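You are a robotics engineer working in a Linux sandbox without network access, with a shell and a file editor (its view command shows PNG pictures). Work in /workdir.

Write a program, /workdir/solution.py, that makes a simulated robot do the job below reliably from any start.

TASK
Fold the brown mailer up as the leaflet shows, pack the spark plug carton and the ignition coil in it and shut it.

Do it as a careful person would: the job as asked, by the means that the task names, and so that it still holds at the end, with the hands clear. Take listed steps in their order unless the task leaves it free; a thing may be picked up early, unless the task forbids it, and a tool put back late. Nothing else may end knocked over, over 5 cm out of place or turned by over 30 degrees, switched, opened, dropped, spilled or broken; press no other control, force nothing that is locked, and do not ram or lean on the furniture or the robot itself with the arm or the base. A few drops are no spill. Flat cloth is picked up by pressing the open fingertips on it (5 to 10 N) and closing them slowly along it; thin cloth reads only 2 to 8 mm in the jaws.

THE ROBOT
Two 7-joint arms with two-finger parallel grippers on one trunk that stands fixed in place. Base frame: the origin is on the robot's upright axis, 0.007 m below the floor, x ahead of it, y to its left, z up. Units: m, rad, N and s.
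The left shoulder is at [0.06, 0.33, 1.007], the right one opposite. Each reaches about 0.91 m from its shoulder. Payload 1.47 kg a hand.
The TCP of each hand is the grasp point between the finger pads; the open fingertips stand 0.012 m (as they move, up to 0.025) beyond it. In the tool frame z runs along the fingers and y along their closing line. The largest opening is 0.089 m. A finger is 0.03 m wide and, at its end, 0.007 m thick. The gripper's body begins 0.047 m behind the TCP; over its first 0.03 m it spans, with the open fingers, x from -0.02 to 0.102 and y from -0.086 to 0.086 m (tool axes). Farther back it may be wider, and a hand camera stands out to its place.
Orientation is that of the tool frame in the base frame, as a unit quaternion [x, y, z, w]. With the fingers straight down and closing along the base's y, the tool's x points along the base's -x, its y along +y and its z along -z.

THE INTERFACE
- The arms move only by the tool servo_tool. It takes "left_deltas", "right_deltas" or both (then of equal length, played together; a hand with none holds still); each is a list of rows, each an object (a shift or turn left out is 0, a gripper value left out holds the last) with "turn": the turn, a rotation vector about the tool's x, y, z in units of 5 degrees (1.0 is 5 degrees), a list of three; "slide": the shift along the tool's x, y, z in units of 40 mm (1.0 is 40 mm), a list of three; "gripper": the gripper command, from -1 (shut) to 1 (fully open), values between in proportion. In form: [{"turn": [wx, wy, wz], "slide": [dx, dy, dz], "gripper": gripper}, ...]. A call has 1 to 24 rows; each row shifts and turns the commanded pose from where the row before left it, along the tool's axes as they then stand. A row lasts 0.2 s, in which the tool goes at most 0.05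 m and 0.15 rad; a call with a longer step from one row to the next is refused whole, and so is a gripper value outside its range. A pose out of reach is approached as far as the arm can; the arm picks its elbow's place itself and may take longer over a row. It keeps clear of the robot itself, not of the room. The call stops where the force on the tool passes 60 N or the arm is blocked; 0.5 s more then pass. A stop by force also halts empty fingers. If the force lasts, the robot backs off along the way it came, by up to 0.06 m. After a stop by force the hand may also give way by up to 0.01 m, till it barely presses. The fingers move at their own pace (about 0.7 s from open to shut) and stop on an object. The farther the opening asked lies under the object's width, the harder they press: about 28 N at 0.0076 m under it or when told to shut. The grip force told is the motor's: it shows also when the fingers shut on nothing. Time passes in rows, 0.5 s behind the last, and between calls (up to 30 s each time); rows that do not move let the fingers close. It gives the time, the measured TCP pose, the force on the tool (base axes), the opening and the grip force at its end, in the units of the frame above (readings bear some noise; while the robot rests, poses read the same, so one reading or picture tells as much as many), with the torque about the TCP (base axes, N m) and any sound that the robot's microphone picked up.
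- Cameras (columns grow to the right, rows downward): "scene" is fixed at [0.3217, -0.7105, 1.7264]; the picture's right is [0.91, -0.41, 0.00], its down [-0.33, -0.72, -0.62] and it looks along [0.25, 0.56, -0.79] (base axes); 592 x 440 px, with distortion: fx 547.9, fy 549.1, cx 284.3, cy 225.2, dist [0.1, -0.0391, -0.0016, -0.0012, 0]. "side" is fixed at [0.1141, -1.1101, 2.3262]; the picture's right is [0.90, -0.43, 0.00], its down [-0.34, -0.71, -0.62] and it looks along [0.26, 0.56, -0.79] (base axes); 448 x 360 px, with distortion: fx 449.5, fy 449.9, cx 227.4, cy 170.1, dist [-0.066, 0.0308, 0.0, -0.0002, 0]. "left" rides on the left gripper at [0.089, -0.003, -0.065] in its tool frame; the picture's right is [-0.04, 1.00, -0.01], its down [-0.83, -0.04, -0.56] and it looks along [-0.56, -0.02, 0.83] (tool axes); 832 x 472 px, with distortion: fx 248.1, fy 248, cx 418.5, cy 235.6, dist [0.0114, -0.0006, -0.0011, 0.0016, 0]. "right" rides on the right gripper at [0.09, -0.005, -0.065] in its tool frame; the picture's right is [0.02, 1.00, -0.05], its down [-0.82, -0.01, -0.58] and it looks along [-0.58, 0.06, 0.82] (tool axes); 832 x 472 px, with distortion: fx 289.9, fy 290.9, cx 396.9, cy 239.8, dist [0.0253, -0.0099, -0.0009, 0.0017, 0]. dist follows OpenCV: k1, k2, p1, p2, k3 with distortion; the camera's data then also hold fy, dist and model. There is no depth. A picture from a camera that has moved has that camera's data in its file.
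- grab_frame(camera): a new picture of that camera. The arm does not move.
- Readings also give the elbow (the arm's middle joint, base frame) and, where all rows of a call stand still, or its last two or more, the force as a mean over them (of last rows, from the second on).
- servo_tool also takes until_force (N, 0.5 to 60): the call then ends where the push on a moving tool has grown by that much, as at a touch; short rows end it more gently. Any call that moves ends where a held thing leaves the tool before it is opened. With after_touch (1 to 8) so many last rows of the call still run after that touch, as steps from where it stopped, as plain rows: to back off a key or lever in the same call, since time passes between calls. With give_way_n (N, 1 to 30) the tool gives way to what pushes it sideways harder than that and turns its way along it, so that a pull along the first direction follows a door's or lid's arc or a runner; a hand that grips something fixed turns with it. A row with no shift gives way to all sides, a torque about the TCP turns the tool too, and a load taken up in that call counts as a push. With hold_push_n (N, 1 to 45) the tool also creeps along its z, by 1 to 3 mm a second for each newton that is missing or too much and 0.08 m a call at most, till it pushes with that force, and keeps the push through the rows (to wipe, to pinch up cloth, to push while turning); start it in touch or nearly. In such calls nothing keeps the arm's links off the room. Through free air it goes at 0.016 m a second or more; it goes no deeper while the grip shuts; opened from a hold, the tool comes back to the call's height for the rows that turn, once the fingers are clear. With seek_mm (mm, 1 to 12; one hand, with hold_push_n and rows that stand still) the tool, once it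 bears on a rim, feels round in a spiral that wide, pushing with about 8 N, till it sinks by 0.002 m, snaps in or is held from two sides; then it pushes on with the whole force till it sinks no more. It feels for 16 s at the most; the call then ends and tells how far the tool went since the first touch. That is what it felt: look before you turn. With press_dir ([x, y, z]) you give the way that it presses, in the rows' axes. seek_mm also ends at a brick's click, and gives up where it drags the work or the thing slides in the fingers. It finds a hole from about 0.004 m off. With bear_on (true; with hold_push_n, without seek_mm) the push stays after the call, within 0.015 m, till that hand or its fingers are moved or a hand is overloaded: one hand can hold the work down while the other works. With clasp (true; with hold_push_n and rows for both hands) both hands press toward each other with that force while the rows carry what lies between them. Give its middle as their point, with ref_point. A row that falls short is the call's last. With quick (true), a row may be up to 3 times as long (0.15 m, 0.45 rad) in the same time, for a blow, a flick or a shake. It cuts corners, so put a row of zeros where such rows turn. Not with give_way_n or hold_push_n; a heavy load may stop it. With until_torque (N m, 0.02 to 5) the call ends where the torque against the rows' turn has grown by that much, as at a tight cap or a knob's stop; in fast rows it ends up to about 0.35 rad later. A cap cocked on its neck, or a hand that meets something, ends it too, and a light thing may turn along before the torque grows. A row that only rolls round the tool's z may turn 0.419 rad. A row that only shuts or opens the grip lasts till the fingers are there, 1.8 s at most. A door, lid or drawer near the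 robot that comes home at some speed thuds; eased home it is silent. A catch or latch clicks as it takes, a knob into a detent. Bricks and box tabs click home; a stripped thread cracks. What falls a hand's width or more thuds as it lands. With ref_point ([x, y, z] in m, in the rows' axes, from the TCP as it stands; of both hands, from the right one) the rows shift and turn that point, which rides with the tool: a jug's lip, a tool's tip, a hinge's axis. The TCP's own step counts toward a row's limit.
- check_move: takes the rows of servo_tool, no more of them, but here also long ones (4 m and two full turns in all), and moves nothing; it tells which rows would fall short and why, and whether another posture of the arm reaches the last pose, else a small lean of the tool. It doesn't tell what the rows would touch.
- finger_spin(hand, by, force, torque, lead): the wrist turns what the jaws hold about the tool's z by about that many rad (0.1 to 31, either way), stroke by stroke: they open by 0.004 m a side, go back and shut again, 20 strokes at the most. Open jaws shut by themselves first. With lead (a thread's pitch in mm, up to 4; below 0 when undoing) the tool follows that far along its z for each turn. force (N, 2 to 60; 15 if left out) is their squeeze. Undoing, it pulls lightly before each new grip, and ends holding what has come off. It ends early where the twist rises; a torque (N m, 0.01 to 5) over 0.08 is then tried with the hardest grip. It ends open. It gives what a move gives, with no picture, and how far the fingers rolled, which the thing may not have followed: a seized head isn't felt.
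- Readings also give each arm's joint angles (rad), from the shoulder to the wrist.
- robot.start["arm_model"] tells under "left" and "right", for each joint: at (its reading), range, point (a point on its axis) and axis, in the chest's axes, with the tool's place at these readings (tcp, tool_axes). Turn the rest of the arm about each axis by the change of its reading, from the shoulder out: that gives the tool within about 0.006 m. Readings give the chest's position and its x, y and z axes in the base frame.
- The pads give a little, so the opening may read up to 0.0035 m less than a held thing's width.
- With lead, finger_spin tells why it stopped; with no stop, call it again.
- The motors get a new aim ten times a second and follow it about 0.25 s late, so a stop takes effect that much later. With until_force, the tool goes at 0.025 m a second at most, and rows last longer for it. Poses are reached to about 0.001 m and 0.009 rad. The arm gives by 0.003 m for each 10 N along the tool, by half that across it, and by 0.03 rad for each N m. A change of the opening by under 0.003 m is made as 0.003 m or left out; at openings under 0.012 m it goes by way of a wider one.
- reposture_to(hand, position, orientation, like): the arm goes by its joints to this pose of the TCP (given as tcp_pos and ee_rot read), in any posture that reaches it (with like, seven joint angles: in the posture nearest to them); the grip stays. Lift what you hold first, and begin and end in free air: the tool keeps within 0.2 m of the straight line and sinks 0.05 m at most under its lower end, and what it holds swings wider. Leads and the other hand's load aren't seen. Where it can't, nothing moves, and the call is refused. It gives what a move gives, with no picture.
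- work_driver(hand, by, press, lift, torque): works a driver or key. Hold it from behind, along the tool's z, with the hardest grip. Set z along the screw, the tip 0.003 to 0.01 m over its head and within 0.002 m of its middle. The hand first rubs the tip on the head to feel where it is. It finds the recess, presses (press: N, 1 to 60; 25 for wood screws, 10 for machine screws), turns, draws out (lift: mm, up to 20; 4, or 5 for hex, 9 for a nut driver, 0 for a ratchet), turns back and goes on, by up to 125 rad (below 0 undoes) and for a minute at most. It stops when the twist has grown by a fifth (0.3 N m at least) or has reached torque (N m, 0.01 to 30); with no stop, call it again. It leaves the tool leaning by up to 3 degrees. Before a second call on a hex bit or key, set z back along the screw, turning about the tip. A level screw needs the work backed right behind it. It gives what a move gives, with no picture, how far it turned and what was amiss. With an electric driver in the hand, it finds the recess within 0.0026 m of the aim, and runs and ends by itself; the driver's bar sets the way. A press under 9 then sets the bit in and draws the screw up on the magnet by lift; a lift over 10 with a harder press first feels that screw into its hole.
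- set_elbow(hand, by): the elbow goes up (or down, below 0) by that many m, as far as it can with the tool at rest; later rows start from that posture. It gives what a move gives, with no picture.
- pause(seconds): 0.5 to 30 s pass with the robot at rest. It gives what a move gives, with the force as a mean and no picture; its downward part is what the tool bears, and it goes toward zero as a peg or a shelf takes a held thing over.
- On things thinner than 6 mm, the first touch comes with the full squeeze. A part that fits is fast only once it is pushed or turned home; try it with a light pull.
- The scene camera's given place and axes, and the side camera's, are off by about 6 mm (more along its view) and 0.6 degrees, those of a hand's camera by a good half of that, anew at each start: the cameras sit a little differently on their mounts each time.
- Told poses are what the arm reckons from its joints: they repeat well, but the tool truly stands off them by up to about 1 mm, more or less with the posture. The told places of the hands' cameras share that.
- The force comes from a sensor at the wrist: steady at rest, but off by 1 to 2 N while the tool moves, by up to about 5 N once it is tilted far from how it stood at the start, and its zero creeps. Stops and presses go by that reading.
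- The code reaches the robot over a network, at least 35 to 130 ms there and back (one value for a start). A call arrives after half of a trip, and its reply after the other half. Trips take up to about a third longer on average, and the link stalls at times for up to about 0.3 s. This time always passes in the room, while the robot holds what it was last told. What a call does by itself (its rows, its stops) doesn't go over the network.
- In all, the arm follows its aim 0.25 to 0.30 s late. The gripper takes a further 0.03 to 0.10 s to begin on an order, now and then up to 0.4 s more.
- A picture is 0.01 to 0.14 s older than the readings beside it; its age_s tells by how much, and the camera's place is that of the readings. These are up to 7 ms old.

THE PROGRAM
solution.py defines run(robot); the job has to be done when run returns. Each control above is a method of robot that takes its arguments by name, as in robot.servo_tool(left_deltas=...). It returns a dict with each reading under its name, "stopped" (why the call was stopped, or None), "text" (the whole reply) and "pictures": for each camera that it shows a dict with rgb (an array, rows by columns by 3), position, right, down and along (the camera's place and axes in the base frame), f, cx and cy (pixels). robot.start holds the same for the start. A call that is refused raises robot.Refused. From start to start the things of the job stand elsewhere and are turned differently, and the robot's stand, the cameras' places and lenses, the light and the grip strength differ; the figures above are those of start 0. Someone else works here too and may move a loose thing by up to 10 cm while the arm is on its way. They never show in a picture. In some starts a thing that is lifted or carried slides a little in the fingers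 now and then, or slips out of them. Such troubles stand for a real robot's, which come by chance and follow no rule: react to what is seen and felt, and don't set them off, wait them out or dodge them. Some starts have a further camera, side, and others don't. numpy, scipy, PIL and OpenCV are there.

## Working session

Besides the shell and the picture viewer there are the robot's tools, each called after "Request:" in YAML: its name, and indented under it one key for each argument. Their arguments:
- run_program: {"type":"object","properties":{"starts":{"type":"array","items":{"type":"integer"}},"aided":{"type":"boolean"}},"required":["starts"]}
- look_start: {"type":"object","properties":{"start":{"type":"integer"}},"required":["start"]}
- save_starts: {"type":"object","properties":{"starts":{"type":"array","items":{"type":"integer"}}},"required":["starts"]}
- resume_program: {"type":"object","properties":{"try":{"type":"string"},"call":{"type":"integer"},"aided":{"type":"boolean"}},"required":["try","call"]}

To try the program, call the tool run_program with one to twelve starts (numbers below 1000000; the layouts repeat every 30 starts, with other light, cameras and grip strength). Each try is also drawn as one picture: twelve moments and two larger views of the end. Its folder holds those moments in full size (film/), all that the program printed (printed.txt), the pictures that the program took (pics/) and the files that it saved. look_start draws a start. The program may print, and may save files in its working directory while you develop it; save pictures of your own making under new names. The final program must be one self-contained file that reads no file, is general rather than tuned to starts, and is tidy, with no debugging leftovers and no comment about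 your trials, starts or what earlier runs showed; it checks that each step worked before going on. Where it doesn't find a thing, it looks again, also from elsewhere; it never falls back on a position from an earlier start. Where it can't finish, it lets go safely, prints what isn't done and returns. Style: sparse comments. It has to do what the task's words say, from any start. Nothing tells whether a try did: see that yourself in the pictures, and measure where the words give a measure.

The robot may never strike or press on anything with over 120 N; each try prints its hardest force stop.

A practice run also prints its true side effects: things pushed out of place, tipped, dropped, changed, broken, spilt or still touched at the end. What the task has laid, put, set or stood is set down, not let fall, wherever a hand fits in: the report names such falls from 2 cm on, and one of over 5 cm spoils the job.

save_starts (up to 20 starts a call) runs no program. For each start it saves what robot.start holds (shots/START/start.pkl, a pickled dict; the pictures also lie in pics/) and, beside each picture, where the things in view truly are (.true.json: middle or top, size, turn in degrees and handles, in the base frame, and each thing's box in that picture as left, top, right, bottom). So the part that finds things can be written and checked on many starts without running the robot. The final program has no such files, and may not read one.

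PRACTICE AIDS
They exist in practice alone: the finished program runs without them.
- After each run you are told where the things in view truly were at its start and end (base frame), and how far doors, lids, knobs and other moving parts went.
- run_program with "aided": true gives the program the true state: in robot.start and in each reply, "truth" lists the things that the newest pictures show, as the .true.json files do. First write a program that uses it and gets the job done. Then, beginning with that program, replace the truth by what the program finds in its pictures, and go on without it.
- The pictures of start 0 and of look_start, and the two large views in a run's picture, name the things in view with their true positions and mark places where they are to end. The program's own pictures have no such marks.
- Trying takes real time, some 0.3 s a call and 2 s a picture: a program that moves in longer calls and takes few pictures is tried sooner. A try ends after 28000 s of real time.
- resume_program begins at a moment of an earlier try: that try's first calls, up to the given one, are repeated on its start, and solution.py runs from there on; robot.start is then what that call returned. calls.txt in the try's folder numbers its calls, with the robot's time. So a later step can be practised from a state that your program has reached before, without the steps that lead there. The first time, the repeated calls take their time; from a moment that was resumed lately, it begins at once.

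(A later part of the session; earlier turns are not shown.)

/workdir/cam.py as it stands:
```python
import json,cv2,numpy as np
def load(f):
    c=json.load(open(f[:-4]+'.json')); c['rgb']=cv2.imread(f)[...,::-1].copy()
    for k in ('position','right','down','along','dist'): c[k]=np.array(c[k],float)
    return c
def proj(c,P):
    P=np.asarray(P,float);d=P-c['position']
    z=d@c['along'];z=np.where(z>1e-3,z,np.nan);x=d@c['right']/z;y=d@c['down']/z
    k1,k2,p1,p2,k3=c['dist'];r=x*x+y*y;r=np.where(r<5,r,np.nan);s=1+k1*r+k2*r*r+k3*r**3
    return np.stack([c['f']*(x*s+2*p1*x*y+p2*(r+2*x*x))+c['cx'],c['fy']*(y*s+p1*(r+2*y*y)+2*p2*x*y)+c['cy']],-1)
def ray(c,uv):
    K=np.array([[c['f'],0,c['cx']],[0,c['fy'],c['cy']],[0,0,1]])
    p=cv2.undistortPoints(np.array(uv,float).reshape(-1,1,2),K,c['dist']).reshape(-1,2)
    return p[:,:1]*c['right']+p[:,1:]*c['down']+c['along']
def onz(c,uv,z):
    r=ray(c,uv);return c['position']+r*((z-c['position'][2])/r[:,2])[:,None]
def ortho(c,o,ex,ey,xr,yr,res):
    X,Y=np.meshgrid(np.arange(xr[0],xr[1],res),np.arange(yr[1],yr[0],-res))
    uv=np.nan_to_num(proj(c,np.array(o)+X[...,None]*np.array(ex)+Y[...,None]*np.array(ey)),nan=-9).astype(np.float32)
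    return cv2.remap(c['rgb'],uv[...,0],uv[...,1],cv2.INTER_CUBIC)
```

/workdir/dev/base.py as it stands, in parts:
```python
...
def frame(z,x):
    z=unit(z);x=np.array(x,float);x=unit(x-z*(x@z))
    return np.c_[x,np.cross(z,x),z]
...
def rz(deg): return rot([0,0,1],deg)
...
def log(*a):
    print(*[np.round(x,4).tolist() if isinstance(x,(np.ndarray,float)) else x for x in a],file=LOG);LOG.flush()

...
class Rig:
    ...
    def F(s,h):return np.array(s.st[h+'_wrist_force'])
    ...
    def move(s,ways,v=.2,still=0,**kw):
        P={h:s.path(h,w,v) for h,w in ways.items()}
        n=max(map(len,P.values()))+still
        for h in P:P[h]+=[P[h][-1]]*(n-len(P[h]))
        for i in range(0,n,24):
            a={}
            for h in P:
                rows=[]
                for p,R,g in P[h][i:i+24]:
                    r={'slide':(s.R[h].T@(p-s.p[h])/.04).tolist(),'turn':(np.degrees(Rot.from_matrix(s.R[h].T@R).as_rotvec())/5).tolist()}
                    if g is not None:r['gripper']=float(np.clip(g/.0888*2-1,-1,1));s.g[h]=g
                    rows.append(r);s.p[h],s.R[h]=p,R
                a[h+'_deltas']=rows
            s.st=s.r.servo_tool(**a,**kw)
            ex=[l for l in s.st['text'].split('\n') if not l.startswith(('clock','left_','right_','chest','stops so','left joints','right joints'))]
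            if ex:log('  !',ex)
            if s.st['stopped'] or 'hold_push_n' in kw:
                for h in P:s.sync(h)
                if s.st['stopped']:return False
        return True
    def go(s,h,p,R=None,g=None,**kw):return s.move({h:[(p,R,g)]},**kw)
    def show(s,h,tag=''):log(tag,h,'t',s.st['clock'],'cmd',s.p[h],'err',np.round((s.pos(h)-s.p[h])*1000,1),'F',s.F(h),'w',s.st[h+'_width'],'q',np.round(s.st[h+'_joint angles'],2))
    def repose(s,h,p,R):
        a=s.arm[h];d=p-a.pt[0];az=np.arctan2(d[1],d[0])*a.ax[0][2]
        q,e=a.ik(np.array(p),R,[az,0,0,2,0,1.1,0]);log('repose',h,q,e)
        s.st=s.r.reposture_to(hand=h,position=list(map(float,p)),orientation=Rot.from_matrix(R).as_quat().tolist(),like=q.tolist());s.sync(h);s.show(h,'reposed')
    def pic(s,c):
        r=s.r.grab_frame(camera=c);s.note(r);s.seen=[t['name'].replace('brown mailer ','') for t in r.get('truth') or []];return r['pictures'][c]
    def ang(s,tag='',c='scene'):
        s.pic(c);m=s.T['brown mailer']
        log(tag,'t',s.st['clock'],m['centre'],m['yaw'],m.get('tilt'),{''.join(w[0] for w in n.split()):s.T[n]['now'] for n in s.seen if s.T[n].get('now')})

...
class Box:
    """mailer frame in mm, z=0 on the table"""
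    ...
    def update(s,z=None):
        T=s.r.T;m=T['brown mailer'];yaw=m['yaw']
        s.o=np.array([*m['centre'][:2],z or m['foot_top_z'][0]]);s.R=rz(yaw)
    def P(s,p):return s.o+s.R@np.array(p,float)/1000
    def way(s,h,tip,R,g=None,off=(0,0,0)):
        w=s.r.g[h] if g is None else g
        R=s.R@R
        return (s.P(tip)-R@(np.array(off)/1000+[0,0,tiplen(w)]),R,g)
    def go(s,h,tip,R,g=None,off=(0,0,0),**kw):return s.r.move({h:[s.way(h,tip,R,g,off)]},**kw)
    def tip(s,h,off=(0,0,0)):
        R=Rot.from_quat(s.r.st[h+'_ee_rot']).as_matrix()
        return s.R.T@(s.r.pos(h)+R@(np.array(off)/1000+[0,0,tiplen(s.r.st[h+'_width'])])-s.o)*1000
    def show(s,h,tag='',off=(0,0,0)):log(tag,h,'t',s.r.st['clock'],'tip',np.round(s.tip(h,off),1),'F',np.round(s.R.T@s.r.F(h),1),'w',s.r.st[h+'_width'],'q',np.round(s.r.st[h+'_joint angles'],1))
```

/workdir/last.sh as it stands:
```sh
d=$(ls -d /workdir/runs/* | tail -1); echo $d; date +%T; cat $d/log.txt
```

```bash
cd /workdir; cat >> dev/base.py <<'E'
    def press(s,h,xy,R,off=(0,0,0),F=10,z=8,g=None):
        s.go(h,[*xy,z],R,g,off)
        s.go(h,[*xy,-8],R,off=off,v=.01,until_force=3)
        if F:s.r.move({h:[(s.r.p[h],None)]},still=4,hold_push_n=F,bear_on=True,press_dir=(s.r.R[h].T@[0,0,-1.]).tolist())
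        s.show(h,'press',off);return s.tip(h,off)[2]
E
cat > dev/e2.py <<'E'
def run(robot):
    r=Rig(robot);b=Box(r)
    RL=frame([.45,0,-1],[-1,0,0]);RR=frame([0,.04,-1],[1,0,0])
    r.repose('right',*b.way('right',[50,-125,150],RR)[:2])
    r.repose('left',*b.way('left',[-70,25,150],RL)[:2])
    oL=(14,0,0);o=(0,44.4,0)
    r.move({'left':[b.way('left',[-70,30,12],RL,0,oL)],'right':[b.way('right',[45,-125,8],RR,None,o)]},still=3)
    b.press('left',(-70,30),RL,oL,15)
    z0=b.press('right',(45,-118),RR,o,0)
    for y in (-112,-111,-110.5,-110,-109.5,-109,-108.5,-108,-107.5,-107):
        b.go('right',[45,y,z0-.2],RR,off=o,v=.02,still=2);b.show('right',y,o)
        if abs((b.R.T@r.F('right'))[1])>4:break
    L=-y-56.2
    for a in (3,6,10,20):
        t=np.radians(a);b.go('right',[45,-56.2-L*np.cos(t)+a*.1,z0+L*np.sin(t)*.8],RR,off=o,v=.02,still=2);b.show('right',a,o)
    r.ang(a);r.pic('right')
    b.show('left','hold',oL)
E
cat dev/base.py dev/e2.py > solution.py
```

```text
(no output)
```

Request:
run_program:
  starts: [12]
  aided: true

```text
start 12: the program ran to its end; ended at 36 s after 22 calls; force stops 0; side effects: rt box is still touched; picture: runs/006_start12/film.png
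truly, at the start (base frame, m): brown mailer middle [0.568, -0.137, 0.748], turned -71.0 degrees; spark plug carton middle [0.516, 0.196, 0.76], turned 141.0 degrees; brown mailer inside top [0.572, -0.135, 0.749], turned -71.0 degrees; ignition coil middle [0.675, -0.449, 0.757], turned 144.0 degrees; brown mailer left front ear middle [0.455, -0.057, 0.748], turned to -0.0 degrees (shut 90.0, open 0.0); brown mailer left inner wall middle [0.512, 0.031, 0.748], turned to 0.0 degrees (shut 90.0, open 0.0); brown mailer left wall top middle [0.521, 0.003, 0.748], turned to 0.0 degrees (shut 90.0, open 0.0); brown mailer right front ear middle [0.526, -0.268, 0.748], turned to -0.0 degrees (shut 90.0, open 0.0); brown mailer front wall middle [0.489, -0.163, 0.748], turned to 0.0 degrees (shut 90.0, open 0.0); brown mailer left outer wall middle [0.531, -0.026, 0.748], turned to -0.0 degrees (shut 90.0, open 0.0); brown mailer right outer wall middle [0.605, -0.248, 0.748], turned to -0.0 degrees (shut 90.0, open 0.0); brown mailer right wall top middle [0.615, -0.276, 0.748], turned to 0.0 degrees (shut 90.0, open 0.0); brown mailer right inner wall middle [0.624, -0.304, 0.748], turned to 0.0 degrees (shut 90.0, open 0.0); brown mailer left back ear middle [0.611, -0.005, 0.748], turned to 0.0 degrees (shut 90.0, open 0.0); brown mailer right back ear middle [0.681, -0.216, 0.748], turned to 0.0 degrees (shut 90.0, open 0.0); brown mailer back wall middle [0.647, -0.11, 0.748], turned to -0.0 degrees (shut 90.0, open 0.0)
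truly, at the end (base frame, m): brown mailer middle [0.571, -0.137, 0.748], turned -71.0 degrees; spark plug carton middle [0.516, 0.196, 0.76], turned 141.0 degrees; brown mailer inside top [0.574, -0.136, 0.749], turned -71.0 degrees; ignition coil middle [0.675, -0.449, 0.757], turned 144.0 degrees; brown mailer front wall middle [0.492, -0.165, 0.748], turned to 0.9 degrees (shut 90.0, open 0.0); brown mailer left outer wall middle [0.532, -0.027, 0.748], turned to 0.0 degrees (shut 90.0, open 0.0); brown mailer left back ear middle [0.611, -0.005, 0.748], turned to 0.0 degrees (shut 90.0, open 0.0); brown mailer right front ear middle [0.53, -0.269, 0.748], turned to 0.0 degrees (shut 90.0, open 0.0); brown mailer back wall middle [0.65, -0.11, 0.748], turned to 0.0 degrees (shut 90.0, open 0.0); brown mailer left wall top middle [0.522, 0.002, 0.748], turned to -0.0 degrees (shut 90.0, open 0.0); brown mailer right outer wall middle [0.609, -0.248, 0.748], turned to 0.0 degrees (shut 90.0, open 0.0); brown mailer left inner wall middle [0.512, 0.03, 0.748], turned to -0.0 degrees (shut 90.0, open 0.0); brown mailer right wall top middle [0.619, -0.276, 0.748], turned to 0.0 degrees (shut 90.0, open 0.0); brown mailer left front ear middle [0.456, -0.059, 0.748], turned to 0.0 degrees (shut 90.0, open 0.0); brown mailer left lid wing middle [0.696, 0.012, 0.748], turned to 0.0 degrees (shut 90.0, open 0.0); brown mailer right inner wall middle [0.629, -0.304, 0.748], turned to -0.0 degrees (shut 90.0, open 0.0)
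truly, parts that move: brown mailer left front ear turns from 90 (shut) to 0 (open) degrees: -0 at the start, -0 to -0 on the way, 0 at the end; brown mailer left inner wall turns from 90 (shut) to 0 (open) degrees: 0 at the start, 0 to 0 on the way, -0 at the end; brown mailer left wall top turns from 90 (shut) to 0 (open) degrees: 0 at the start, 0 to 0 on the way, -0 at the end; brown mailer right front ear turns from 90 (shut) to 0 (open) degrees: -0 at the start, -0 to -0 on the way, 0 at the end; brown mailer front wall turns from 90 (shut) to 0 (open) degrees: 0 at the start, 0 to 3.6 on the way, 0.9 at the end; brown mailer left outer wall turns from 90 (shut) to 0 (open) degrees: -0 at the start, -0 to -0 on the way, 0 at the end; brown mailer right outer wall turns from 90 (shut) to 0 (open) degrees: -0 at the start, -0 to -0 on the way, 0 at the end; brown mailer right wall top turns from 90 (shut) to 0 (open) degrees: 0 at the start, 0 to 0 on the way, 0 at the end
```

```bash
cd /workdir; sh last.sh | grep -v "force on the tool changed"
```

```text
/workdir/runs/006_start12
04:56:01
repose right [0.2514, -0.1227, 0.0005, 2.3612, 0.0043, 0.8633, 1.4883] 0.0
reposed right t 5.2 cmd [0.4656, -0.2249, 0.9091] err [0.0, 0.0, 0.0] F [0.1, -0.1, -0.2] w 0.0887 q [0.36, -0.12, -0.1, 2.36, -0.01, 0.86, 1.5]
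repose left [0.5977, 0.4095, -0.0006, 1.7928, 0.426, 0.6375, 2.1936] 0.0
reposed left t 11.2 cmd [0.5667, -0.0577, 0.9083] err [0.0, 0.0, 0.0] F [-0.4, 0.2, 0.1] w 0.0887 q [0.61, 0.41, -0.01, 1.79, 0.43, 0.64, 2.19]
press left t 17.4 tip [-69.0, 31.4, 1.8] F [-6.6, -5.0, 15.7] w 0.0 q [0.6, 0.7, 0.1, 1.8, 0.6, 0.4, 2.0]
press right t 20.1 tip [44.7, -119.0, -0.5] F [-0.0, -0.1, 0.3] w 0.0887 q [0.3, 0.3, 0.0, 2.3, 0.0, 0.5, 1.5]
-112 right t 21.6 tip [45.0, -112.1, -0.6] F [0.5, -1.6, 2.0] w 0.0887 q [0.3, 0.4, 0.0, 2.3, 0.0, 0.5, 1.5]
-111 right t 22.8 tip [45.2, -111.2, -0.6] F [-0.7, -1.9, 2.3] w 0.0887 q [0.3, 0.4, 0.0, 2.3, 0.0, 0.5, 1.5]
-110.5 right t 24.0 tip [45.4, -110.5, -0.6] F [-0.0, -1.7, 0.0] w 0.0887 q [0.3, 0.4, 0.0, 2.3, 0.0, 0.5, 1.5]
-110 right t 25.3 tip [45.5, -110.4, -0.6] F [1.0, -2.8, 1.7] w 0.0887 q [0.3, 0.4, 0.0, 2.3, 0.0, 0.5, 1.5]
-109.5 right t 26.5 tip [45.5, -110.4, -0.6] F [1.0, -2.7, 1.8] w 0.0887 q [0.3, 0.4, 0.0, 2.3, 0.0, 0.5, 1.5]
-109 right t 27.7 tip [46.0, -109.8, -0.5] F [1.2, -3.3, 0.9] w 0.0887 q [0.3, 0.4, 0.0, 2.2, 0.0, 0.5, 1.5]
-108.5 right t 28.9 tip [46.1, -109.7, -0.6] F [1.0, -3.4, 0.9] w 0.0887 q [0.3, 0.4, 0.0, 2.2, 0.0, 0.5, 1.5]
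-108 right t 30.3 tip [46.2, -109.6, -0.6] F [1.8, -4.1, 1.0] w 0.0887 q [0.3, 0.4, 0.0, 2.2, 0.0, 0.5, 1.5]
3 right t 31.5 tip [46.5, -108.6, 0.9] F [1.8, -3.1, -0.6] w 0.0887 q [0.3, 0.4, 0.0, 2.2, 0.0, 0.5, 1.5]
6 right t 32.7 tip [46.7, -107.9, 3.3] F [2.8, -3.6, -0.9] w 0.0887 q [0.3, 0.4, 0.0, 2.2, 0.0, 0.5, 1.5]
10 right t 34.0 tip [44.6, -105.3, 6.6] F [0.5, 0.0, -0.3] w 0.0887 q [0.3, 0.4, 0.0, 2.2, -0.0, 0.5, 1.5]
20 right t 35.4 tip [44.8, -102.2, 13.4] F [-0.1, -0.1, 0.0] w 0.0887 q [0.3, 0.4, 0.0, 2.2, 0.0, 0.5, 1.5]
20 t 35.4 [0.571, -0.137, 0.748] -71.0 0 {'fw': 0.9}
hold left t 35.4 tip [-68.1, 32.5, 1.6] F [-5.2, -3.5, 14.7] w 0.0 q [0.6, 0.7, 0.1, 1.8, 0.6, 0.4, 2.0]
```

```bash
cd /workdir; sed -i "s/            if ex:log('  !',ex)/            if ex and 'force on the tool changed' not in ex[0]:log('  !',ex)/" dev/base.py; cat > dev/e2.py <<'E'
def run(robot):
    r=Rig(robot);b=Box(r)
    RL=frame([.7,0,-1],[-1,0,0]);RR=frame([0,.04,-1],[1,0,0])
    r.repose('right',*b.way('right',[50,-125,150],RR)[:2])
    r.repose('left',*b.way('left',[-70,25,150],RL)[:2])
    oL=(14,0,0);o=(0,44.4,0);X=30
    r.move({'left':[b.way('left',[-40,25,12],RL,0,oL)],'right':[b.way('right',[X,-125,8],RR,None,o)]},still=3)
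    b.press('left',(-40,25),RL,oL,25)
    z0=b.press('right',(X,-118),RR,o,0)
    b.go('right',[X,-112,z0-.1],RR,off=o,v=.02,still=1)
    b.go('right',[X,-105,z0-.1],RR,off=o,v=.004,until_force=7);b.show('right','edge',o)
    y=b.tip('right',o)[1]
    r.move({'right':[b.way('right',[X,y+dy,z0+dz],RR,None,o) for dy,dz in((1.5,0),(2,2),(3,4),(5,6),(7,8))]},v=.02,still=3)
    b.show('right','lift',o);r.ang('lift')
    def tip(a):
        t=np.radians(a)
        if a<=90:return [X,-56.2-54.4*np.cos(t)-np.sin(t),max(54.4*np.sin(t)-15,1)]
        return [X,-56.2-40*np.cos(t)-np.sin(t),1+40*np.sin(t)-np.cos(t)]
    def sweep(a0,a1):
        r.move({'right':[b.way('right',tip(a),RR,None,o) for a in np.linspace(a0,a1,int(abs(a1-a0)/10)+2)[1:]]},still=4)
    if r.T['front wall']['now']<10:return
    a=30
    for k in (30,60,90,120,150):
        sweep(a,k);b.show('right',k,o);r.ang(k)
        a=max(3,k-80);sweep(k,a);b.show('right','rel',o);r.ang('rel')
    r.st=robot.pause(seconds=20);r.ang('20s')
    b.show('left','hold',oL)
E
cat dev/base.py dev/e2.py > solution.py
```

```text
(no output)
```

Request:
run_program:
  starts: [12]
  aided: true

```text
start 12: the program ran to its end; ended at 26 s after 12 calls; force stops 0; side effects: rt box is still touched; picture: runs/007_start12/film.png
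truly, at the start (base frame, m): brown mailer middle [0.568, -0.137, 0.748], turned -71.0 degrees; spark plug carton middle [0.516, 0.196, 0.76], turned 141.0 degrees; brown mailer inside top [0.572, -0.135, 0.749], turned -71.0 degrees; ignition coil middle [0.675, -0.449, 0.757], turned 144.0 degrees; brown mailer left front ear middle [0.455, -0.057, 0.748], turned to -0.0 degrees (shut 90.0, open 0.0); brown mailer left inner wall middle [0.512, 0.031, 0.748], turned to 0.0 degrees (shut 90.0, open 0.0); brown mailer left wall top middle [0.521, 0.003, 0.748], turned to 0.0 degrees (shut 90.0, open 0.0); brown mailer right front ear middle [0.526, -0.268, 0.748], turned to -0.0 degrees (shut 90.0, open 0.0); brown mailer front wall middle [0.489, -0.163, 0.748], turned to 0.0 degrees (shut 90.0, open 0.0); brown mailer left outer wall middle [0.531, -0.026, 0.748], turned to -0.0 degrees (shut 90.0, open 0.0); brown mailer right outer wall middle [0.605, -0.248, 0.748], turned to -0.0 degrees (shut 90.0, open 0.0); brown mailer right wall top middle [0.615, -0.276, 0.748], turned to 0.0 degrees (shut 90.0, open 0.0); brown mailer right inner wall middle [0.624, -0.304, 0.748], turned to 0.0 degrees (shut 90.0, open 0.0); brown mailer left back ear middle [0.611, -0.005, 0.748], turned to 0.0 degrees (shut 90.0, open 0.0); brown mailer right back ear middle [0.681, -0.216, 0.748], turned to 0.0 degrees (shut 90.0, open 0.0); brown mailer back wall middle [0.647, -0.11, 0.748], turned to -0.0 degrees (shut 90.0, open 0.0)
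truly, at the end (base frame, m): brown mailer middle [0.569, -0.137, 0.748], turned -71.0 degrees; spark plug carton middle [0.516, 0.196, 0.76], turned 141.0 degrees; brown mailer inside top [0.573, -0.136, 0.749], turned -71.0 degrees; ignition coil middle [0.675, -0.449, 0.757], turned 144.0 degrees; brown mailer front wall middle [0.49, -0.164, 0.748], turned to 0.0 degrees (shut 90.0, open 0.0); brown mailer back wall middle [0.648, -0.111, 0.748], turned to 0.0 degrees (shut 90.0, open 0.0); brown mailer left outer wall middle [0.532, -0.026, 0.748], turned to 0.0 degrees (shut 90.0, open 0.0); brown mailer right front ear middle [0.526, -0.269, 0.748], turned to 0.0 degrees (shut 90.0, open 0.0); brown mailer left back ear middle [0.611, -0.006, 0.748], turned to 0.0 degrees (shut 90.0, open 0.0); brown mailer right outer wall middle [0.606, -0.248, 0.748], turned to 0.0 degrees (shut 90.0, open 0.0); brown mailer left wall top middle [0.522, 0.002, 0.748], turned to -0.0 degrees (shut 90.0, open 0.0); brown mailer left front ear middle [0.456, -0.058, 0.748], turned to 0.0 degrees (shut 90.0, open 0.0); brown mailer right wall top middle [0.616, -0.277, 0.748], turned to -0.0 degrees (shut 90.0, open 0.0); brown mailer left inner wall middle [0.513, 0.03, 0.748], turned to -0.0 degrees (shut 90.0, open 0.0); brown mailer lid middle [0.726, -0.085, 0.748], turned to -0.0 degrees (shut 90.0, open 0.0); brown mailer left lid wing middle [0.696, 0.011, 0.748], turned to 0.0 degrees (shut 90.0, open 0.0)
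truly, parts that move: brown mailer left front ear turns from 90 (shut) to 0 (open) degrees: -0 at the start, -0 to -0 on the way, 0 at the end; brown mailer left inner wall turns from 90 (shut) to 0 (open) degrees: 0 at the start, 0 to 0 on the way, -0 at the end; brown mailer left wall top turns from 90 (shut) to 0 (open) degrees: 0 at the start, 0 to 0 on the way, -0 at the end; brown mailer right front ear turns from 90 (shut) to 0 (open) degrees: -0 at the start, -0 to -0 on the way, 0 at the end; brown mailer front wall turns from 90 (shut) to 0 (open) degrees: 0 at the start, 0 to 0 on the way, 0 at the end; brown mailer left outer wall turns from 90 (shut) to 0 (open) degrees: -0 at the start, -0 to -0 on the way, 0 at the end; brown mailer right outer wall turns from 90 (shut) to 0 (open) degrees: -0 at the start, -0 to -0 on the way, 0 at the end; brown mailer right wall top turns from 90 (shut) to 0 (open) degrees: 0 at the start, 0 to 0 on the way, -0 at the end
```

```bash
cd /workdir; sh last.sh
```

```text
/workdir/runs/007_start12
04:57:39
repose right [0.2514, -0.1227, 0.0005, 2.3612, 0.0043, 0.8633, 1.4883] 0.0
reposed right t 5.2 cmd [0.4659, -0.2253, 0.9087] err [0.0, 0.0, 0.0] F [-0.3, -0.1, 0.1] w 0.0887 q [0.35, -0.12, -0.09, 2.36, -0.01, 0.86, 1.5]
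repose left [0.5942, 0.369, -0.0006, 1.9083, 0.8145, 0.4944, 1.838] 0.0
reposed left t 10.8 cmd [0.5666, -0.0564, 0.9071] err [0.0, 0.0, 0.0] F [-0.1, 0.2, 0.0] w 0.0887 q [0.61, 0.37, -0.01, 1.9, 0.81, 0.5, 1.84]
press left t 16.9 tip [-39.5, 25.9, 1.7] F [-11.5, -6.9, 25.6] w 0.0 q [0.5, 0.7, 0.1, 1.8, 1.0, 0.3, 1.6]
press right t 20.6 tip [30.4, -118.8, -0.5] F [0.8, 1.0, 1.5] w 0.0887 q [0.3, 0.3, 0.0, 2.3, -0.0, 0.5, 1.6]
edge right t 23.9 tip [29.7, -108.1, 1.7] F [-0.1, 0.3, 2.4] w 0.0891 q [0.3, 0.4, 0.0, 2.2, -0.0, 0.5, 1.6]
lift right t 26.2 tip [30.0, -101.8, 5.4] F [-0.1, -0.2, -0.2] w 0.0887 q [0.3, 0.4, 0.0, 2.2, -0.0, 0.5, 1.6]
lift t 26.2 [0.569, -0.137, 0.748] -71.0 0 {}
```

```bash
cd /workdir; python3 - <<'E'
from cam import *
import json
ims=[]
for s in range(30):
    T={t['name']:t for n in('scene','side','left','right') for t in json.load(open(f'shots/{s}/pics/000_{n}.true.json'))['things']}
    z=T['brown mailer']['foot_top_z'][0]
    c=load(f'shots/{s}/pics/000_side.png')
    im=ortho(c,[0,0,z],[0,-1,0],[1,0,0],(-.85,.8),(.1,1.3),.0055)[...,::-1].copy()
    for x in np.arange(.2,1.3,.1):
        for y in np.arange(-.8,.81,.1):
            cv2.circle(im,(int((.85-y)/.0055),int((1.3-x)/.0055)),1 if abs(y)<.01 or abs(x-.5)<.01 else 0,(0,0,255) if abs(y)<.01 or abs(x-.5)<.01 else (0,255,255),-1)
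    cv2.putText(im,str(s),(3,15),0,.6,(0,255,0),2)
    ims.append(im)
cv2.imwrite('pics/a.png',np.vstack([np.hstack(ims[k:k+6]) for k in range(0,30,6)]))
c=load('shots/12/pics/000_scene.png');print(onz(c,[[83,315],[412,107]],.747))
E
```

```text
[[ 0.39448495 -0.58012528  0.747     ]
 [ 0.45496414  0.44448617  0.747     ]]
```

View /workdir/pics/a.png

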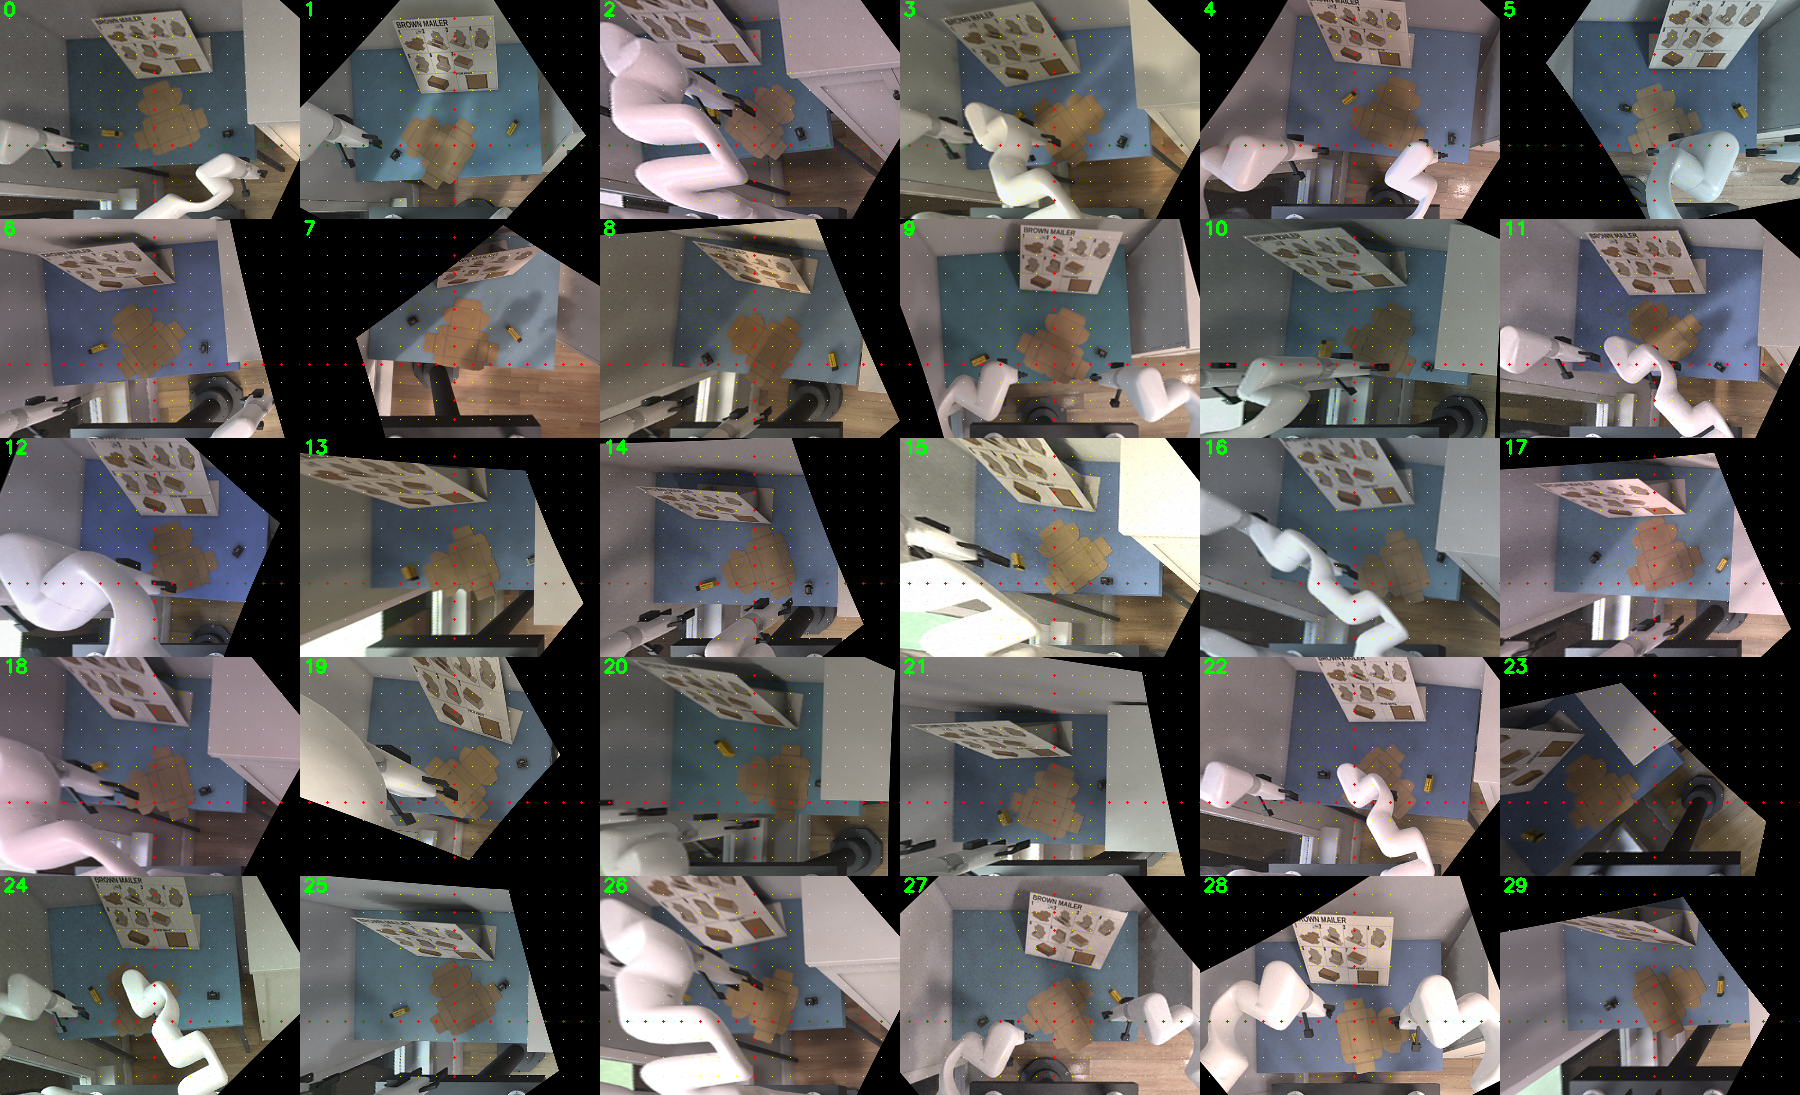

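```bash
cd /workdir; cat >> dev/base.py <<'E'
    def slide(s,h,xy,R,goal,yaw,F=12):
        s.press(h,xy,R,F=0)
        r=s.r;p0,R0=r.p[h],r.R[h];D=rz(yaw)@s.R.T;a=np.degrees(Rot.from_matrix(D).as_rotvec()[2])
        p1=np.array([*goal,s.o[2]])+D@(p0-s.o)
        r.move({h:[(p0,None)]},still=2,hold_push_n=F,bear_on=True);s.show(h,'pressed')
        p1[2]=r.p[h][2];p0=r.p[h]
        r.move({h:[(p0+(p1-p0)*k/2,rz(a*k/2)@R0) for k in (1,2)]},v=.06,still=1,hold_push_n=F);s.show(h,'slid')
        r.go(h,r.p[h]+[0,0,.03])
E
cat > dev/e2.py <<'E'
def run(robot):
    r=Rig(robot);b=Box(r)
    RV=frame([0,0,-1],[0,1,0])
    r.repose('right',*b.way('right',[0,30,150],RV)[:2])
    b.slide('right',(0,30),RV,(.459,-.06),-93.4)
    r.ang('slid');b.update()
    RL=frame([.6,0,-1],[-1,0,0]);RR=frame([0,.8,-1],[1,0,0])
    b.go('right',[40,-150,80],RR,0)
    r.repose('left',*b.way('left',[-70,25,150],RL)[:2])
    oL=(14,0,0);o=(0,-6,0);X=40
    b.press('left',(-60,30),RL,oL,15,g=0)
    b.go('right',[X,-125,-15],RR,off=o)
    r.move({'right':[b.way('right',p,RR,None,o) for p in([X,-107,-12],[X,-100,0],[X,-93,14])]},v=.05,still=3)
    b.show('right','lift',o);r.ang('lift')
    RR=frame([0,.8,-1],[1,0,0])
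    def way(a):
        t=np.radians(a)
        return b.way('right',[X,-56.2-40*np.cos(t)-np.sin(t),1+40*np.sin(t)-np.cos(t)],RR,None,o)
    def sweep(a0,a1):
        r.move({'right':[way(a) for a in np.linspace(a0,a1,int(abs(a1-a0)/10)+2)[1:]]},still=4)
    a=20
    for k in (60,90,110,130,150,165):
        sweep(a,k);b.show('right',k,o);r.ang(k)
        a=max(10,k-80);sweep(k,a);b.show('right','rel',o);r.ang('rel')
        if k in(110,165):r.st=robot.pause(seconds=20);r.ang('20s')
    b.show('left','hold',oL)
E
cat dev/base.py dev/e2.py > solution.py
```

```text
(no output)
```

Request:
run_program:
  starts: [12]
  aided: true

```text
start 12: the program ran to its end; ended at 110 s after 43 calls; force stops 2, the hardest at 157 N; side effects: rt box is still touched; picture: runs/008_start12/film.png
truly, at the start (base frame, m): brown mailer middle [0.568, -0.137, 0.748], turned -71.0 degrees; spark plug carton middle [0.516, 0.196, 0.76], turned 141.0 degrees; brown mailer inside top [0.572, -0.135, 0.749], turned -71.0 degrees; ignition coil middle [0.675, -0.449, 0.757], turned 144.0 degrees; brown mailer left front ear middle [0.455, -0.057, 0.748], turned to -0.0 degrees (shut 90.0, open 0.0); brown mailer left inner wall middle [0.512, 0.031, 0.748], turned to 0.0 degrees (shut 90.0, open 0.0); brown mailer left wall top middle [0.521, 0.003, 0.748], turned to 0.0 degrees (shut 90.0, open 0.0); brown mailer right front ear middle [0.526, -0.268, 0.748], turned to -0.0 degrees (shut 90.0, open 0.0); brown mailer front wall middle [0.489, -0.163, 0.748], turned to 0.0 degrees (shut 90.0, open 0.0); brown mailer left outer wall middle [0.531, -0.026, 0.748], turned to -0.0 degrees (shut 90.0, open 0.0); brown mailer right outer wall middle [0.605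, -0.248, 0.748], turned to -0.0 degrees (shut 90.0, open 0.0); brown mailer right wall top middle [0.615, -0.276, 0.748], turned to 0.0 degrees (shut 90.0, open 0.0); brown mailer right inner wall middle [0.624, -0.304, 0.748], turned to 0.0 degrees (shut 90.0, open 0.0); brown mailer left back ear middle [0.611, -0.005, 0.748], turned to 0.0 degrees (shut 90.0, open 0.0); brown mailer right back ear middle [0.681, -0.216, 0.748], turned to 0.0 degrees (shut 90.0, open 0.0); brown mailer back wall middle [0.647, -0.11, 0.748], turned to -0.0 degrees (shut 90.0, open 0.0)
truly, at the end (base frame, m): brown mailer middle [0.542, -0.124, 0.748], turned -73.0 degrees; spark plug carton middle [0.516, 0.196, 0.76], turned 141.0 degrees; brown mailer inside top [0.546, -0.123, 0.749], turned -73.0 degrees; ignition coil middle [0.675, -0.449, 0.757], turned 144.0 degrees; brown mailer front wall middle [0.463, -0.148, 0.748], turned to -0.0 degrees (shut 90.0, open 0.0); brown mailer left outer wall middle [0.507, -0.012, 0.748], turned to -0.0 degrees (shut 90.0, open 0.0); brown mailer left back ear middle [0.587, 0.007, 0.748], turned to 0.0 degrees (shut 90.0, open 0.0); brown mailer back wall middle [0.622, -0.099, 0.748], turned to -0.0 degrees (shut 90.0, open 0.0); brown mailer right front ear middle [0.497, -0.254, 0.748], turned to 0.0 degrees (shut 90.0, open 0.0); brown mailer left wall top middle [0.498, 0.017, 0.748], turned to 0.1 degrees (shut 90.0, open 0.0); brown mailer left inner wall middle [0.49, 0.045, 0.748], turned to 0.0 degrees (shut 90.0, open 0.0); brown mailer left front ear middle [0.431, -0.042, 0.748], turned to 0.0 degrees (shut 90.0, open 0.0); brown mailer right outer wall middle [0.577, -0.236, 0.748], turned to 0.0 degrees (shut 90.0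, open 0.0); brown mailer right wall top middle [0.586, -0.264, 0.748], turned to -0.0 degrees (shut 90.0, open 0.0); brown mailer left lid wing middle [0.672, 0.021, 0.748], turned to 0.0 degrees (shut 90.0, open 0.0); brown mailer lid middle [0.7, -0.075, 0.748], turned to 0.0 degrees (shut 90.0, open 0.0)
truly, parts that move: brown mailer left front ear turns from 90 (shut) to 0 (open) degrees: -0 at the start, -0 to -0 on the way, 0 at the end; brown mailer left inner wall turns from 90 (shut) to 0 (open) degrees: 0 at the start, 0 to 0 on the way, 0 at the end; brown mailer left wall top turns from 90 (shut) to 0 (open) degrees: 0 at the start, 0 to 0.1 on the way, 0.1 at the end; brown mailer right front ear turns from 90 (shut) to 0 (open) degrees: -0 at the start, -0 to -0 on the way, 0 at the end; brown mailer front wall turns from 90 (shut) to 0 (open) degrees: 0 at the start, 0 to 0 on the way, -0 at the end; brown mailer left outer wall turns from 90 (shut) to 0 (open) degrees: -0 at the start, -0 to -0 on the way, -0 at the end; brown mailer right outer wall turns from 90 (shut) to 0 (open) degrees: -0 at the start, -0 to -0 on the way, 0 at the end; brown mailer right wall top turns from 90 (shut) to 0 (open) degrees: 0 at the start, 0 to 0 on the way, -0 at the end
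```

```bash
cd /workdir; sh last.sh
```

```text
/workdir/runs/008_start12
05:04:22
repose right [0.3616, 0.3951, 0.0002, 1.6899, -0.0, 1.0567, 0.03] 0.0
reposed right t 3.6 cmd [0.5966, -0.1268, 0.9085] err [0.0, 0.0, 0.0] F [-0.4, -0.2, -0.4] w 0.0887 q [0.36, 0.4, 0.0, 1.69, 0.0, 1.06, 0.03]
press right t 6.9 tip [0.4, 30.2, 1.9] F [0.1, -0.0, 0.4] w 0.0887 q [0.4, 0.6, 0.0, 1.8, -0.0, 0.7, 0.0]
pressed right t 8.1 tip [0.3, 30.2, 1.6] F [0.7, -7.8, 14.2] w 0.0891 q [0.4, 0.6, 0.0, 1.8, -0.0, 0.7, 0.0]
slid right t 11.3 tip [-92.5, -43.7, 1.4] F [4.9, 4.1, 13.9] w 0.0897 q [0.6, 0.5, -0.1, 2.1, 0.0, 0.6, 0.6]
slid t 12.3 [0.54, -0.123, 0.748] -73.0 0 {'lwt': 0.1, 'rbe': 0.1}
repose left [0.5972, 0.3007, -0.0006, 1.9821, 0.6947, 0.5281, 1.914] 0.0
reposed left t 21.8 cmd [0.542, -0.0428, 0.9074] err [0.0, 0.0, 0.0] F [-0.2, 0.0, -0.1] w 0.0887 q [0.63, 0.3, -0.03, 1.98, 0.7, 0.53, 1.91]
press left t 26.4 tip [-59.8, 29.0, 1.8] F [-7.3, -5.2, 16.2] w 0.0 q [0.5, 0.6, 0.1, 1.9, 0.9, 0.3, 1.6]
  ! ['stopped in row 3 (right hand): the force on the tool passed its limit at 157 N (the readings are from after the stop); the commanded pose is now the measured one']
  ! ['stopped in row 4 (right hand): the force on the tool passed its limit at 94 N (the readings are from after the stop); the commanded pose is now the measured one']
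lift right t 29.1 tip [36.0, -135.6, 2.5] F [-1.4, -4.1, 6.4] w 0.0 q [-1.2, -0.5, 1.8, 2.7, 2.7, 0.3, -0.6]
lift t 29.1 [0.542, -0.124, 0.748] -73.0 0 {'lwt': 0.1, 'rbe': 0.1}
60 right t 31.8 tip [39.5, -75.8, 34.5] F [1.2, 1.0, 0.2] w 0.0 q [-1.4, -0.4, 1.9, 2.6, 2.5, 0.3, -0.5]
60 t 31.8 [0.542, -0.124, 0.748] -73.0 0 {'lwt': 0.1}
rel right t 34.5 tip [39.7, -93.9, 8.0] F [2.0, 0.5, 5.0] w 0.0 q [-1.4, -0.5, 1.9, 2.6, 2.6, 0.4, -0.5]
rel t 34.5 [0.542, -0.124, 0.748] -73.0 0 {'lwt': 0.1}
90 right t 37.8 tip [40.4, -56.0, 40.5] F [1.3, 0.8, 0.3] w 0.0 q [-1.5, -0.4, 2.0, 2.5, 2.4, 0.2, -0.5]
90 t 37.8 [0.542, -0.124, 0.748] -73.0 0 {'lwt': 0.1}
rel right t 41.1 tip [40.1, -94.3, 7.8] F [1.5, -0.0, 6.1] w 0.0 q [-1.4, -0.5, 1.9, 2.6, 2.6, 0.4, -0.6]
rel t 41.1 [0.542, -0.124, 0.748] -73.0 0 {'lwt': 0.1}
110 right t 44.8 tip [40.0, -42.1, 38.0] F [1.5, 0.8, 0.0] w 0.0 q [-1.5, -0.4, 2.0, 2.5, 2.4, 0.3, -0.4]
110 t 44.8 [0.542, -0.124, 0.748] -73.0 0 {'lwt': 0.1}
rel right t 48.1 tip [39.6, -89.8, 19.5] F [1.7, 0.8, 0.2] w 0.0 q [-1.4, -0.4, 1.9, 2.6, 2.6, 0.3, -0.6]
rel t 48.1 [0.542, -0.124, 0.748] -73.0 0 {'lwt': 0.1}
20s t 68.8 [0.542, -0.124, 0.748] -73.0 0 {'lwt': 0.1}
130 right t 72.5 tip [39.5, -30.2, 31.0] F [1.1, 0.6, 0.6] w 0.0 q [-1.6, -0.5, 2.1, 2.4, 2.4, 0.3, -0.4]
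130 t 72.5 [0.542, -0.124, 0.748] -73.0 0 {'lwt': 0.1}
rel right t 75.8 tip [39.9, -80.4, 30.6] F [1.4, 0.9, 0.4] w 0.0 q [-1.4, -0.4, 1.9, 2.6, 2.5, 0.3, -0.5]
rel t 75.8 [0.542, -0.124, 0.748] -73.0 0 {'lwt': 0.1}
150 right t 79.5 tip [39.9, -20.5, 20.6] F [1.6, 0.5, 0.4] w 0.0 q [-1.6, -0.6, 2.1, 2.4, 2.4, 0.3, -0.4]
150 t 79.5 [0.542, -0.124, 0.748] -73.0 0 {'lwt': 0.1, 'rbe': 0.1}
rel right t 82.8 tip [40.1, -69.8, 37.2] F [1.4, 0.9, 0.4] w 0.0 q [-1.4, -0.4, 1.9, 2.5, 2.5, 0.3, -0.5]
rel t 82.8 [0.542, -0.124, 0.748] -73.0 0 {'lwt': 0.1}
165 right t 86.3 tip [39.5, -16.6, 11.5] F [1.7, 1.0, 0.2] w 0.0 q [-1.7, -0.6, 2.2, 2.4, 2.4, 0.3, -0.4]
165 t 86.3 [0.542, -0.124, 0.748] -73.0 0 {'lwt': 0.1, 'rbe': 0.1}
rel right t 89.7 tip [40.3, -59.0, 40.1] F [1.3, 1.0, 0.1] w 0.0 q [-1.5, -0.4, 2.0, 2.5, 2.5, 0.2, -0.5]
rel t 89.7 [0.542, -0.124, 0.748] -73.0 0 {'lwt': 0.1}
20s t 110.3 [0.542, -0.124, 0.748] -73.0 0 {'lwt': 0.1}
hold left t 110.3 tip [-59.3, 29.4, 2.4] F [0.4, 0.1, 0.7] w 0.0 q [0.5, 0.6, 0.1, 1.9, 0.9, 0.3, 1.6]
```

```bash
cd /workdir; python3 - <<'E'
s=open('dev/base.py').read()
s=s.replace("                if s.st['stopped']:return False","                if s.st['stopped'] and 'until_force' not in kw:raise RuntimeError(s.st['stopped'])\n                if s.st['stopped']:return False")
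open('dev/base.py','w').write(s)
E
cat > dev/e2.py <<'E'
def run(robot):
    r=Rig(robot);b=Box(r);h='right'
    RV=frame([0,0,-1],[1,0,0])
    def where(tag):
        r.pic('scene');m=r.T['brown mailer'];log('   ==',tag,np.round(b.R.T@(m['centre']-b.o)*1000,0),m['yaw']);b.update()
    r.repose(h,*b.way(h,[0,50,150],RV)[:2])
    for t,F,d in((0,4,1),(20,6,-1),(45,6,1),(45,6,-1)):
        R=frame([-np.sin(np.radians(t)),0,-np.cos(np.radians(t))],[1,0,0]);o=(15*(t>0),0,0)
        z=b.press(h,(0,50),R,o,0,z=15,g=0)-F*.3
        b.go(h,[0,50,z],R,off=o,v=.02)
        b.go(h,[30*d,50,z],R,off=o,v=.03);b.show(h,'drag',o)
        r.go(h,r.p[h]+[0,0,.03]);where((t,F,d))
    for tag,R,g,o in(('xface',RV,0,(-15,0,0)),('yface',frame([0,0,-1],[0,1,0]),0,(0,-6,0)),('inner',frame([-.04,0,-1],[0,1,0]),.0888,(0,44.4,0))):
        b.go(h,[215,30,30],R,g,o,still=2)
        z=b.press(h,(215,30),R,o,0)
        b.go(h,[182,30,z+.4],R,off=o,v=.02,until_force=10);b.show(h,'push',o)
        r.go(h,r.p[h]+[0,0,.03]);where(tag)
E
cat dev/base.py dev/e2.py > solution.py
```

```text
(no output)
```

Request:
run_program:
  starts: [12]
  aided: true

```text
start 12: the program ran to its end; ended at 62 s after 43 calls; force stops 0; side effects: none; picture: runs/009_start12/film.png
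truly, at the start (base frame, m): brown mailer middle [0.568, -0.137, 0.748], turned -71.0 degrees; spark plug carton middle [0.516, 0.196, 0.76], turned 141.0 degrees; brown mailer inside top [0.572, -0.135, 0.749], turned -71.0 degrees; ignition coil middle [0.675, -0.449, 0.757], turned 144.0 degrees; brown mailer left front ear middle [0.455, -0.057, 0.748], turned to -0.0 degrees (shut 90.0, open 0.0); brown mailer left inner wall middle [0.512, 0.031, 0.748], turned to 0.0 degrees (shut 90.0, open 0.0); brown mailer left wall top middle [0.521, 0.003, 0.748], turned to 0.0 degrees (shut 90.0, open 0.0); brown mailer right front ear middle [0.526, -0.268, 0.748], turned to -0.0 degrees (shut 90.0, open 0.0); brown mailer front wall middle [0.489, -0.163, 0.748], turned to 0.0 degrees (shut 90.0, open 0.0); brown mailer left outer wall middle [0.531, -0.026, 0.748], turned to -0.0 degrees (shut 90.0, open 0.0); brown mailer right outer wall middle [0.605, -0.248, 0.748], turned to -0.0 degrees (shut 90.0, open 0.0); brown mailer right wall top middle [0.615, -0.276, 0.748], turned to 0.0 degrees (shut 90.0, open 0.0); brown mailer right inner wall middle [0.624, -0.304, 0.748], turned to 0.0 degrees (shut 90.0, open 0.0); brown mailer left back ear middle [0.611, -0.005, 0.748], turned to 0.0 degrees (shut 90.0, open 0.0); brown mailer right back ear middle [0.681, -0.216, 0.748], turned to 0.0 degrees (shut 90.0, open 0.0); brown mailer back wall middle [0.647, -0.11, 0.748], turned to -0.0 degrees (shut 90.0, open 0.0)
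truly, at the end (base frame, m): brown mailer middle [0.554, -0.08, 0.748], turned -73.0 degrees; spark plug carton middle [0.516, 0.196, 0.76], turned 141.0 degrees; brown mailer inside top [0.557, -0.079, 0.749], turned -73.0 degrees; ignition coil middle [0.675, -0.449, 0.757], turned 144.0 degrees; brown mailer right wall top middle [0.598, -0.22, 0.748], turned to -0.0 degrees (shut 90.0, open 0.0); brown mailer right inner wall middle [0.606, -0.249, 0.748], turned to -0.0 degrees (shut 90.0, open 0.0); brown mailer right outer wall middle [0.589, -0.192, 0.748], turned to 0.1 degrees (shut 90.0, open 0.0); brown mailer right back ear middle [0.665, -0.162, 0.748], turned to 0.0 degrees (shut 90.0, open 0.0); brown mailer right front ear middle [0.509, -0.211, 0.748], turned to 0.0 degrees (shut 90.0, open 0.0); brown mailer right lid wing middle [0.743, -0.125, 0.748], turned to 0.0 degrees (shut 90.0, open 0.0); brown mailer back wall middle [0.633, -0.055, 0.748], turned to -0.0 degrees (shut 90.0, open 0.0); brown mailer front wall middle [0.474, -0.105, 0.748], turned to 0.0 degrees (shut 90.0, open 0.0); brown mailer lid middle [0.712, -0.03, 0.748], turned to 0.0 degrees (shut 90.0, open 0.0); brown mailer tuck flap middle [0.787, -0.007, 0.748], turned to 0.0 degrees (shut 90.0, open 0.0); brown mailer left back ear middle [0.598, 0.051, 0.748], turned to 0.0 degrees (shut 90.0, open 0.0); brown mailer left outer wall middle [0.518, 0.032, 0.748], turned to -0.0 degrees (shut 90.0, open 0.0)
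truly, parts that move: brown mailer left front ear turns from 90 (shut) to 0 (open) degrees: -0 at the start, -0 to -0 on the way, 0 at the end; brown mailer left inner wall turns from 90 (shut) to 0 (open) degrees: 0 at the start, 0 to 0 on the way, -0 at the end; brown mailer left wall top turns from 90 (shut) to 0 (open) degrees: 0 at the start, 0 to 0 on the way, -0 at the end; brown mailer right front ear turns from 90 (shut) to 0 (open) degrees: -0 at the start, -0 to -0 on the way, 0 at the end; brown mailer front wall turns from 90 (shut) to 0 (open) degrees: 0 at the start, 0 to 0 on the way, 0 at the end; brown mailer left outer wall turns from 90 (shut) to 0 (open) degrees: -0 at the start, -0 to -0 on the way, -0 at the end; brown mailer right outer wall turns from 90 (shut) to 0 (open) degrees: -0 at the start, -0 to 0.1 on the way, 0.1 at the end; brown mailer right wall top turns from 90 (shut) to 0 (open) degrees: 0 at the start, 0 to 0 on the way, -0 at the end
```

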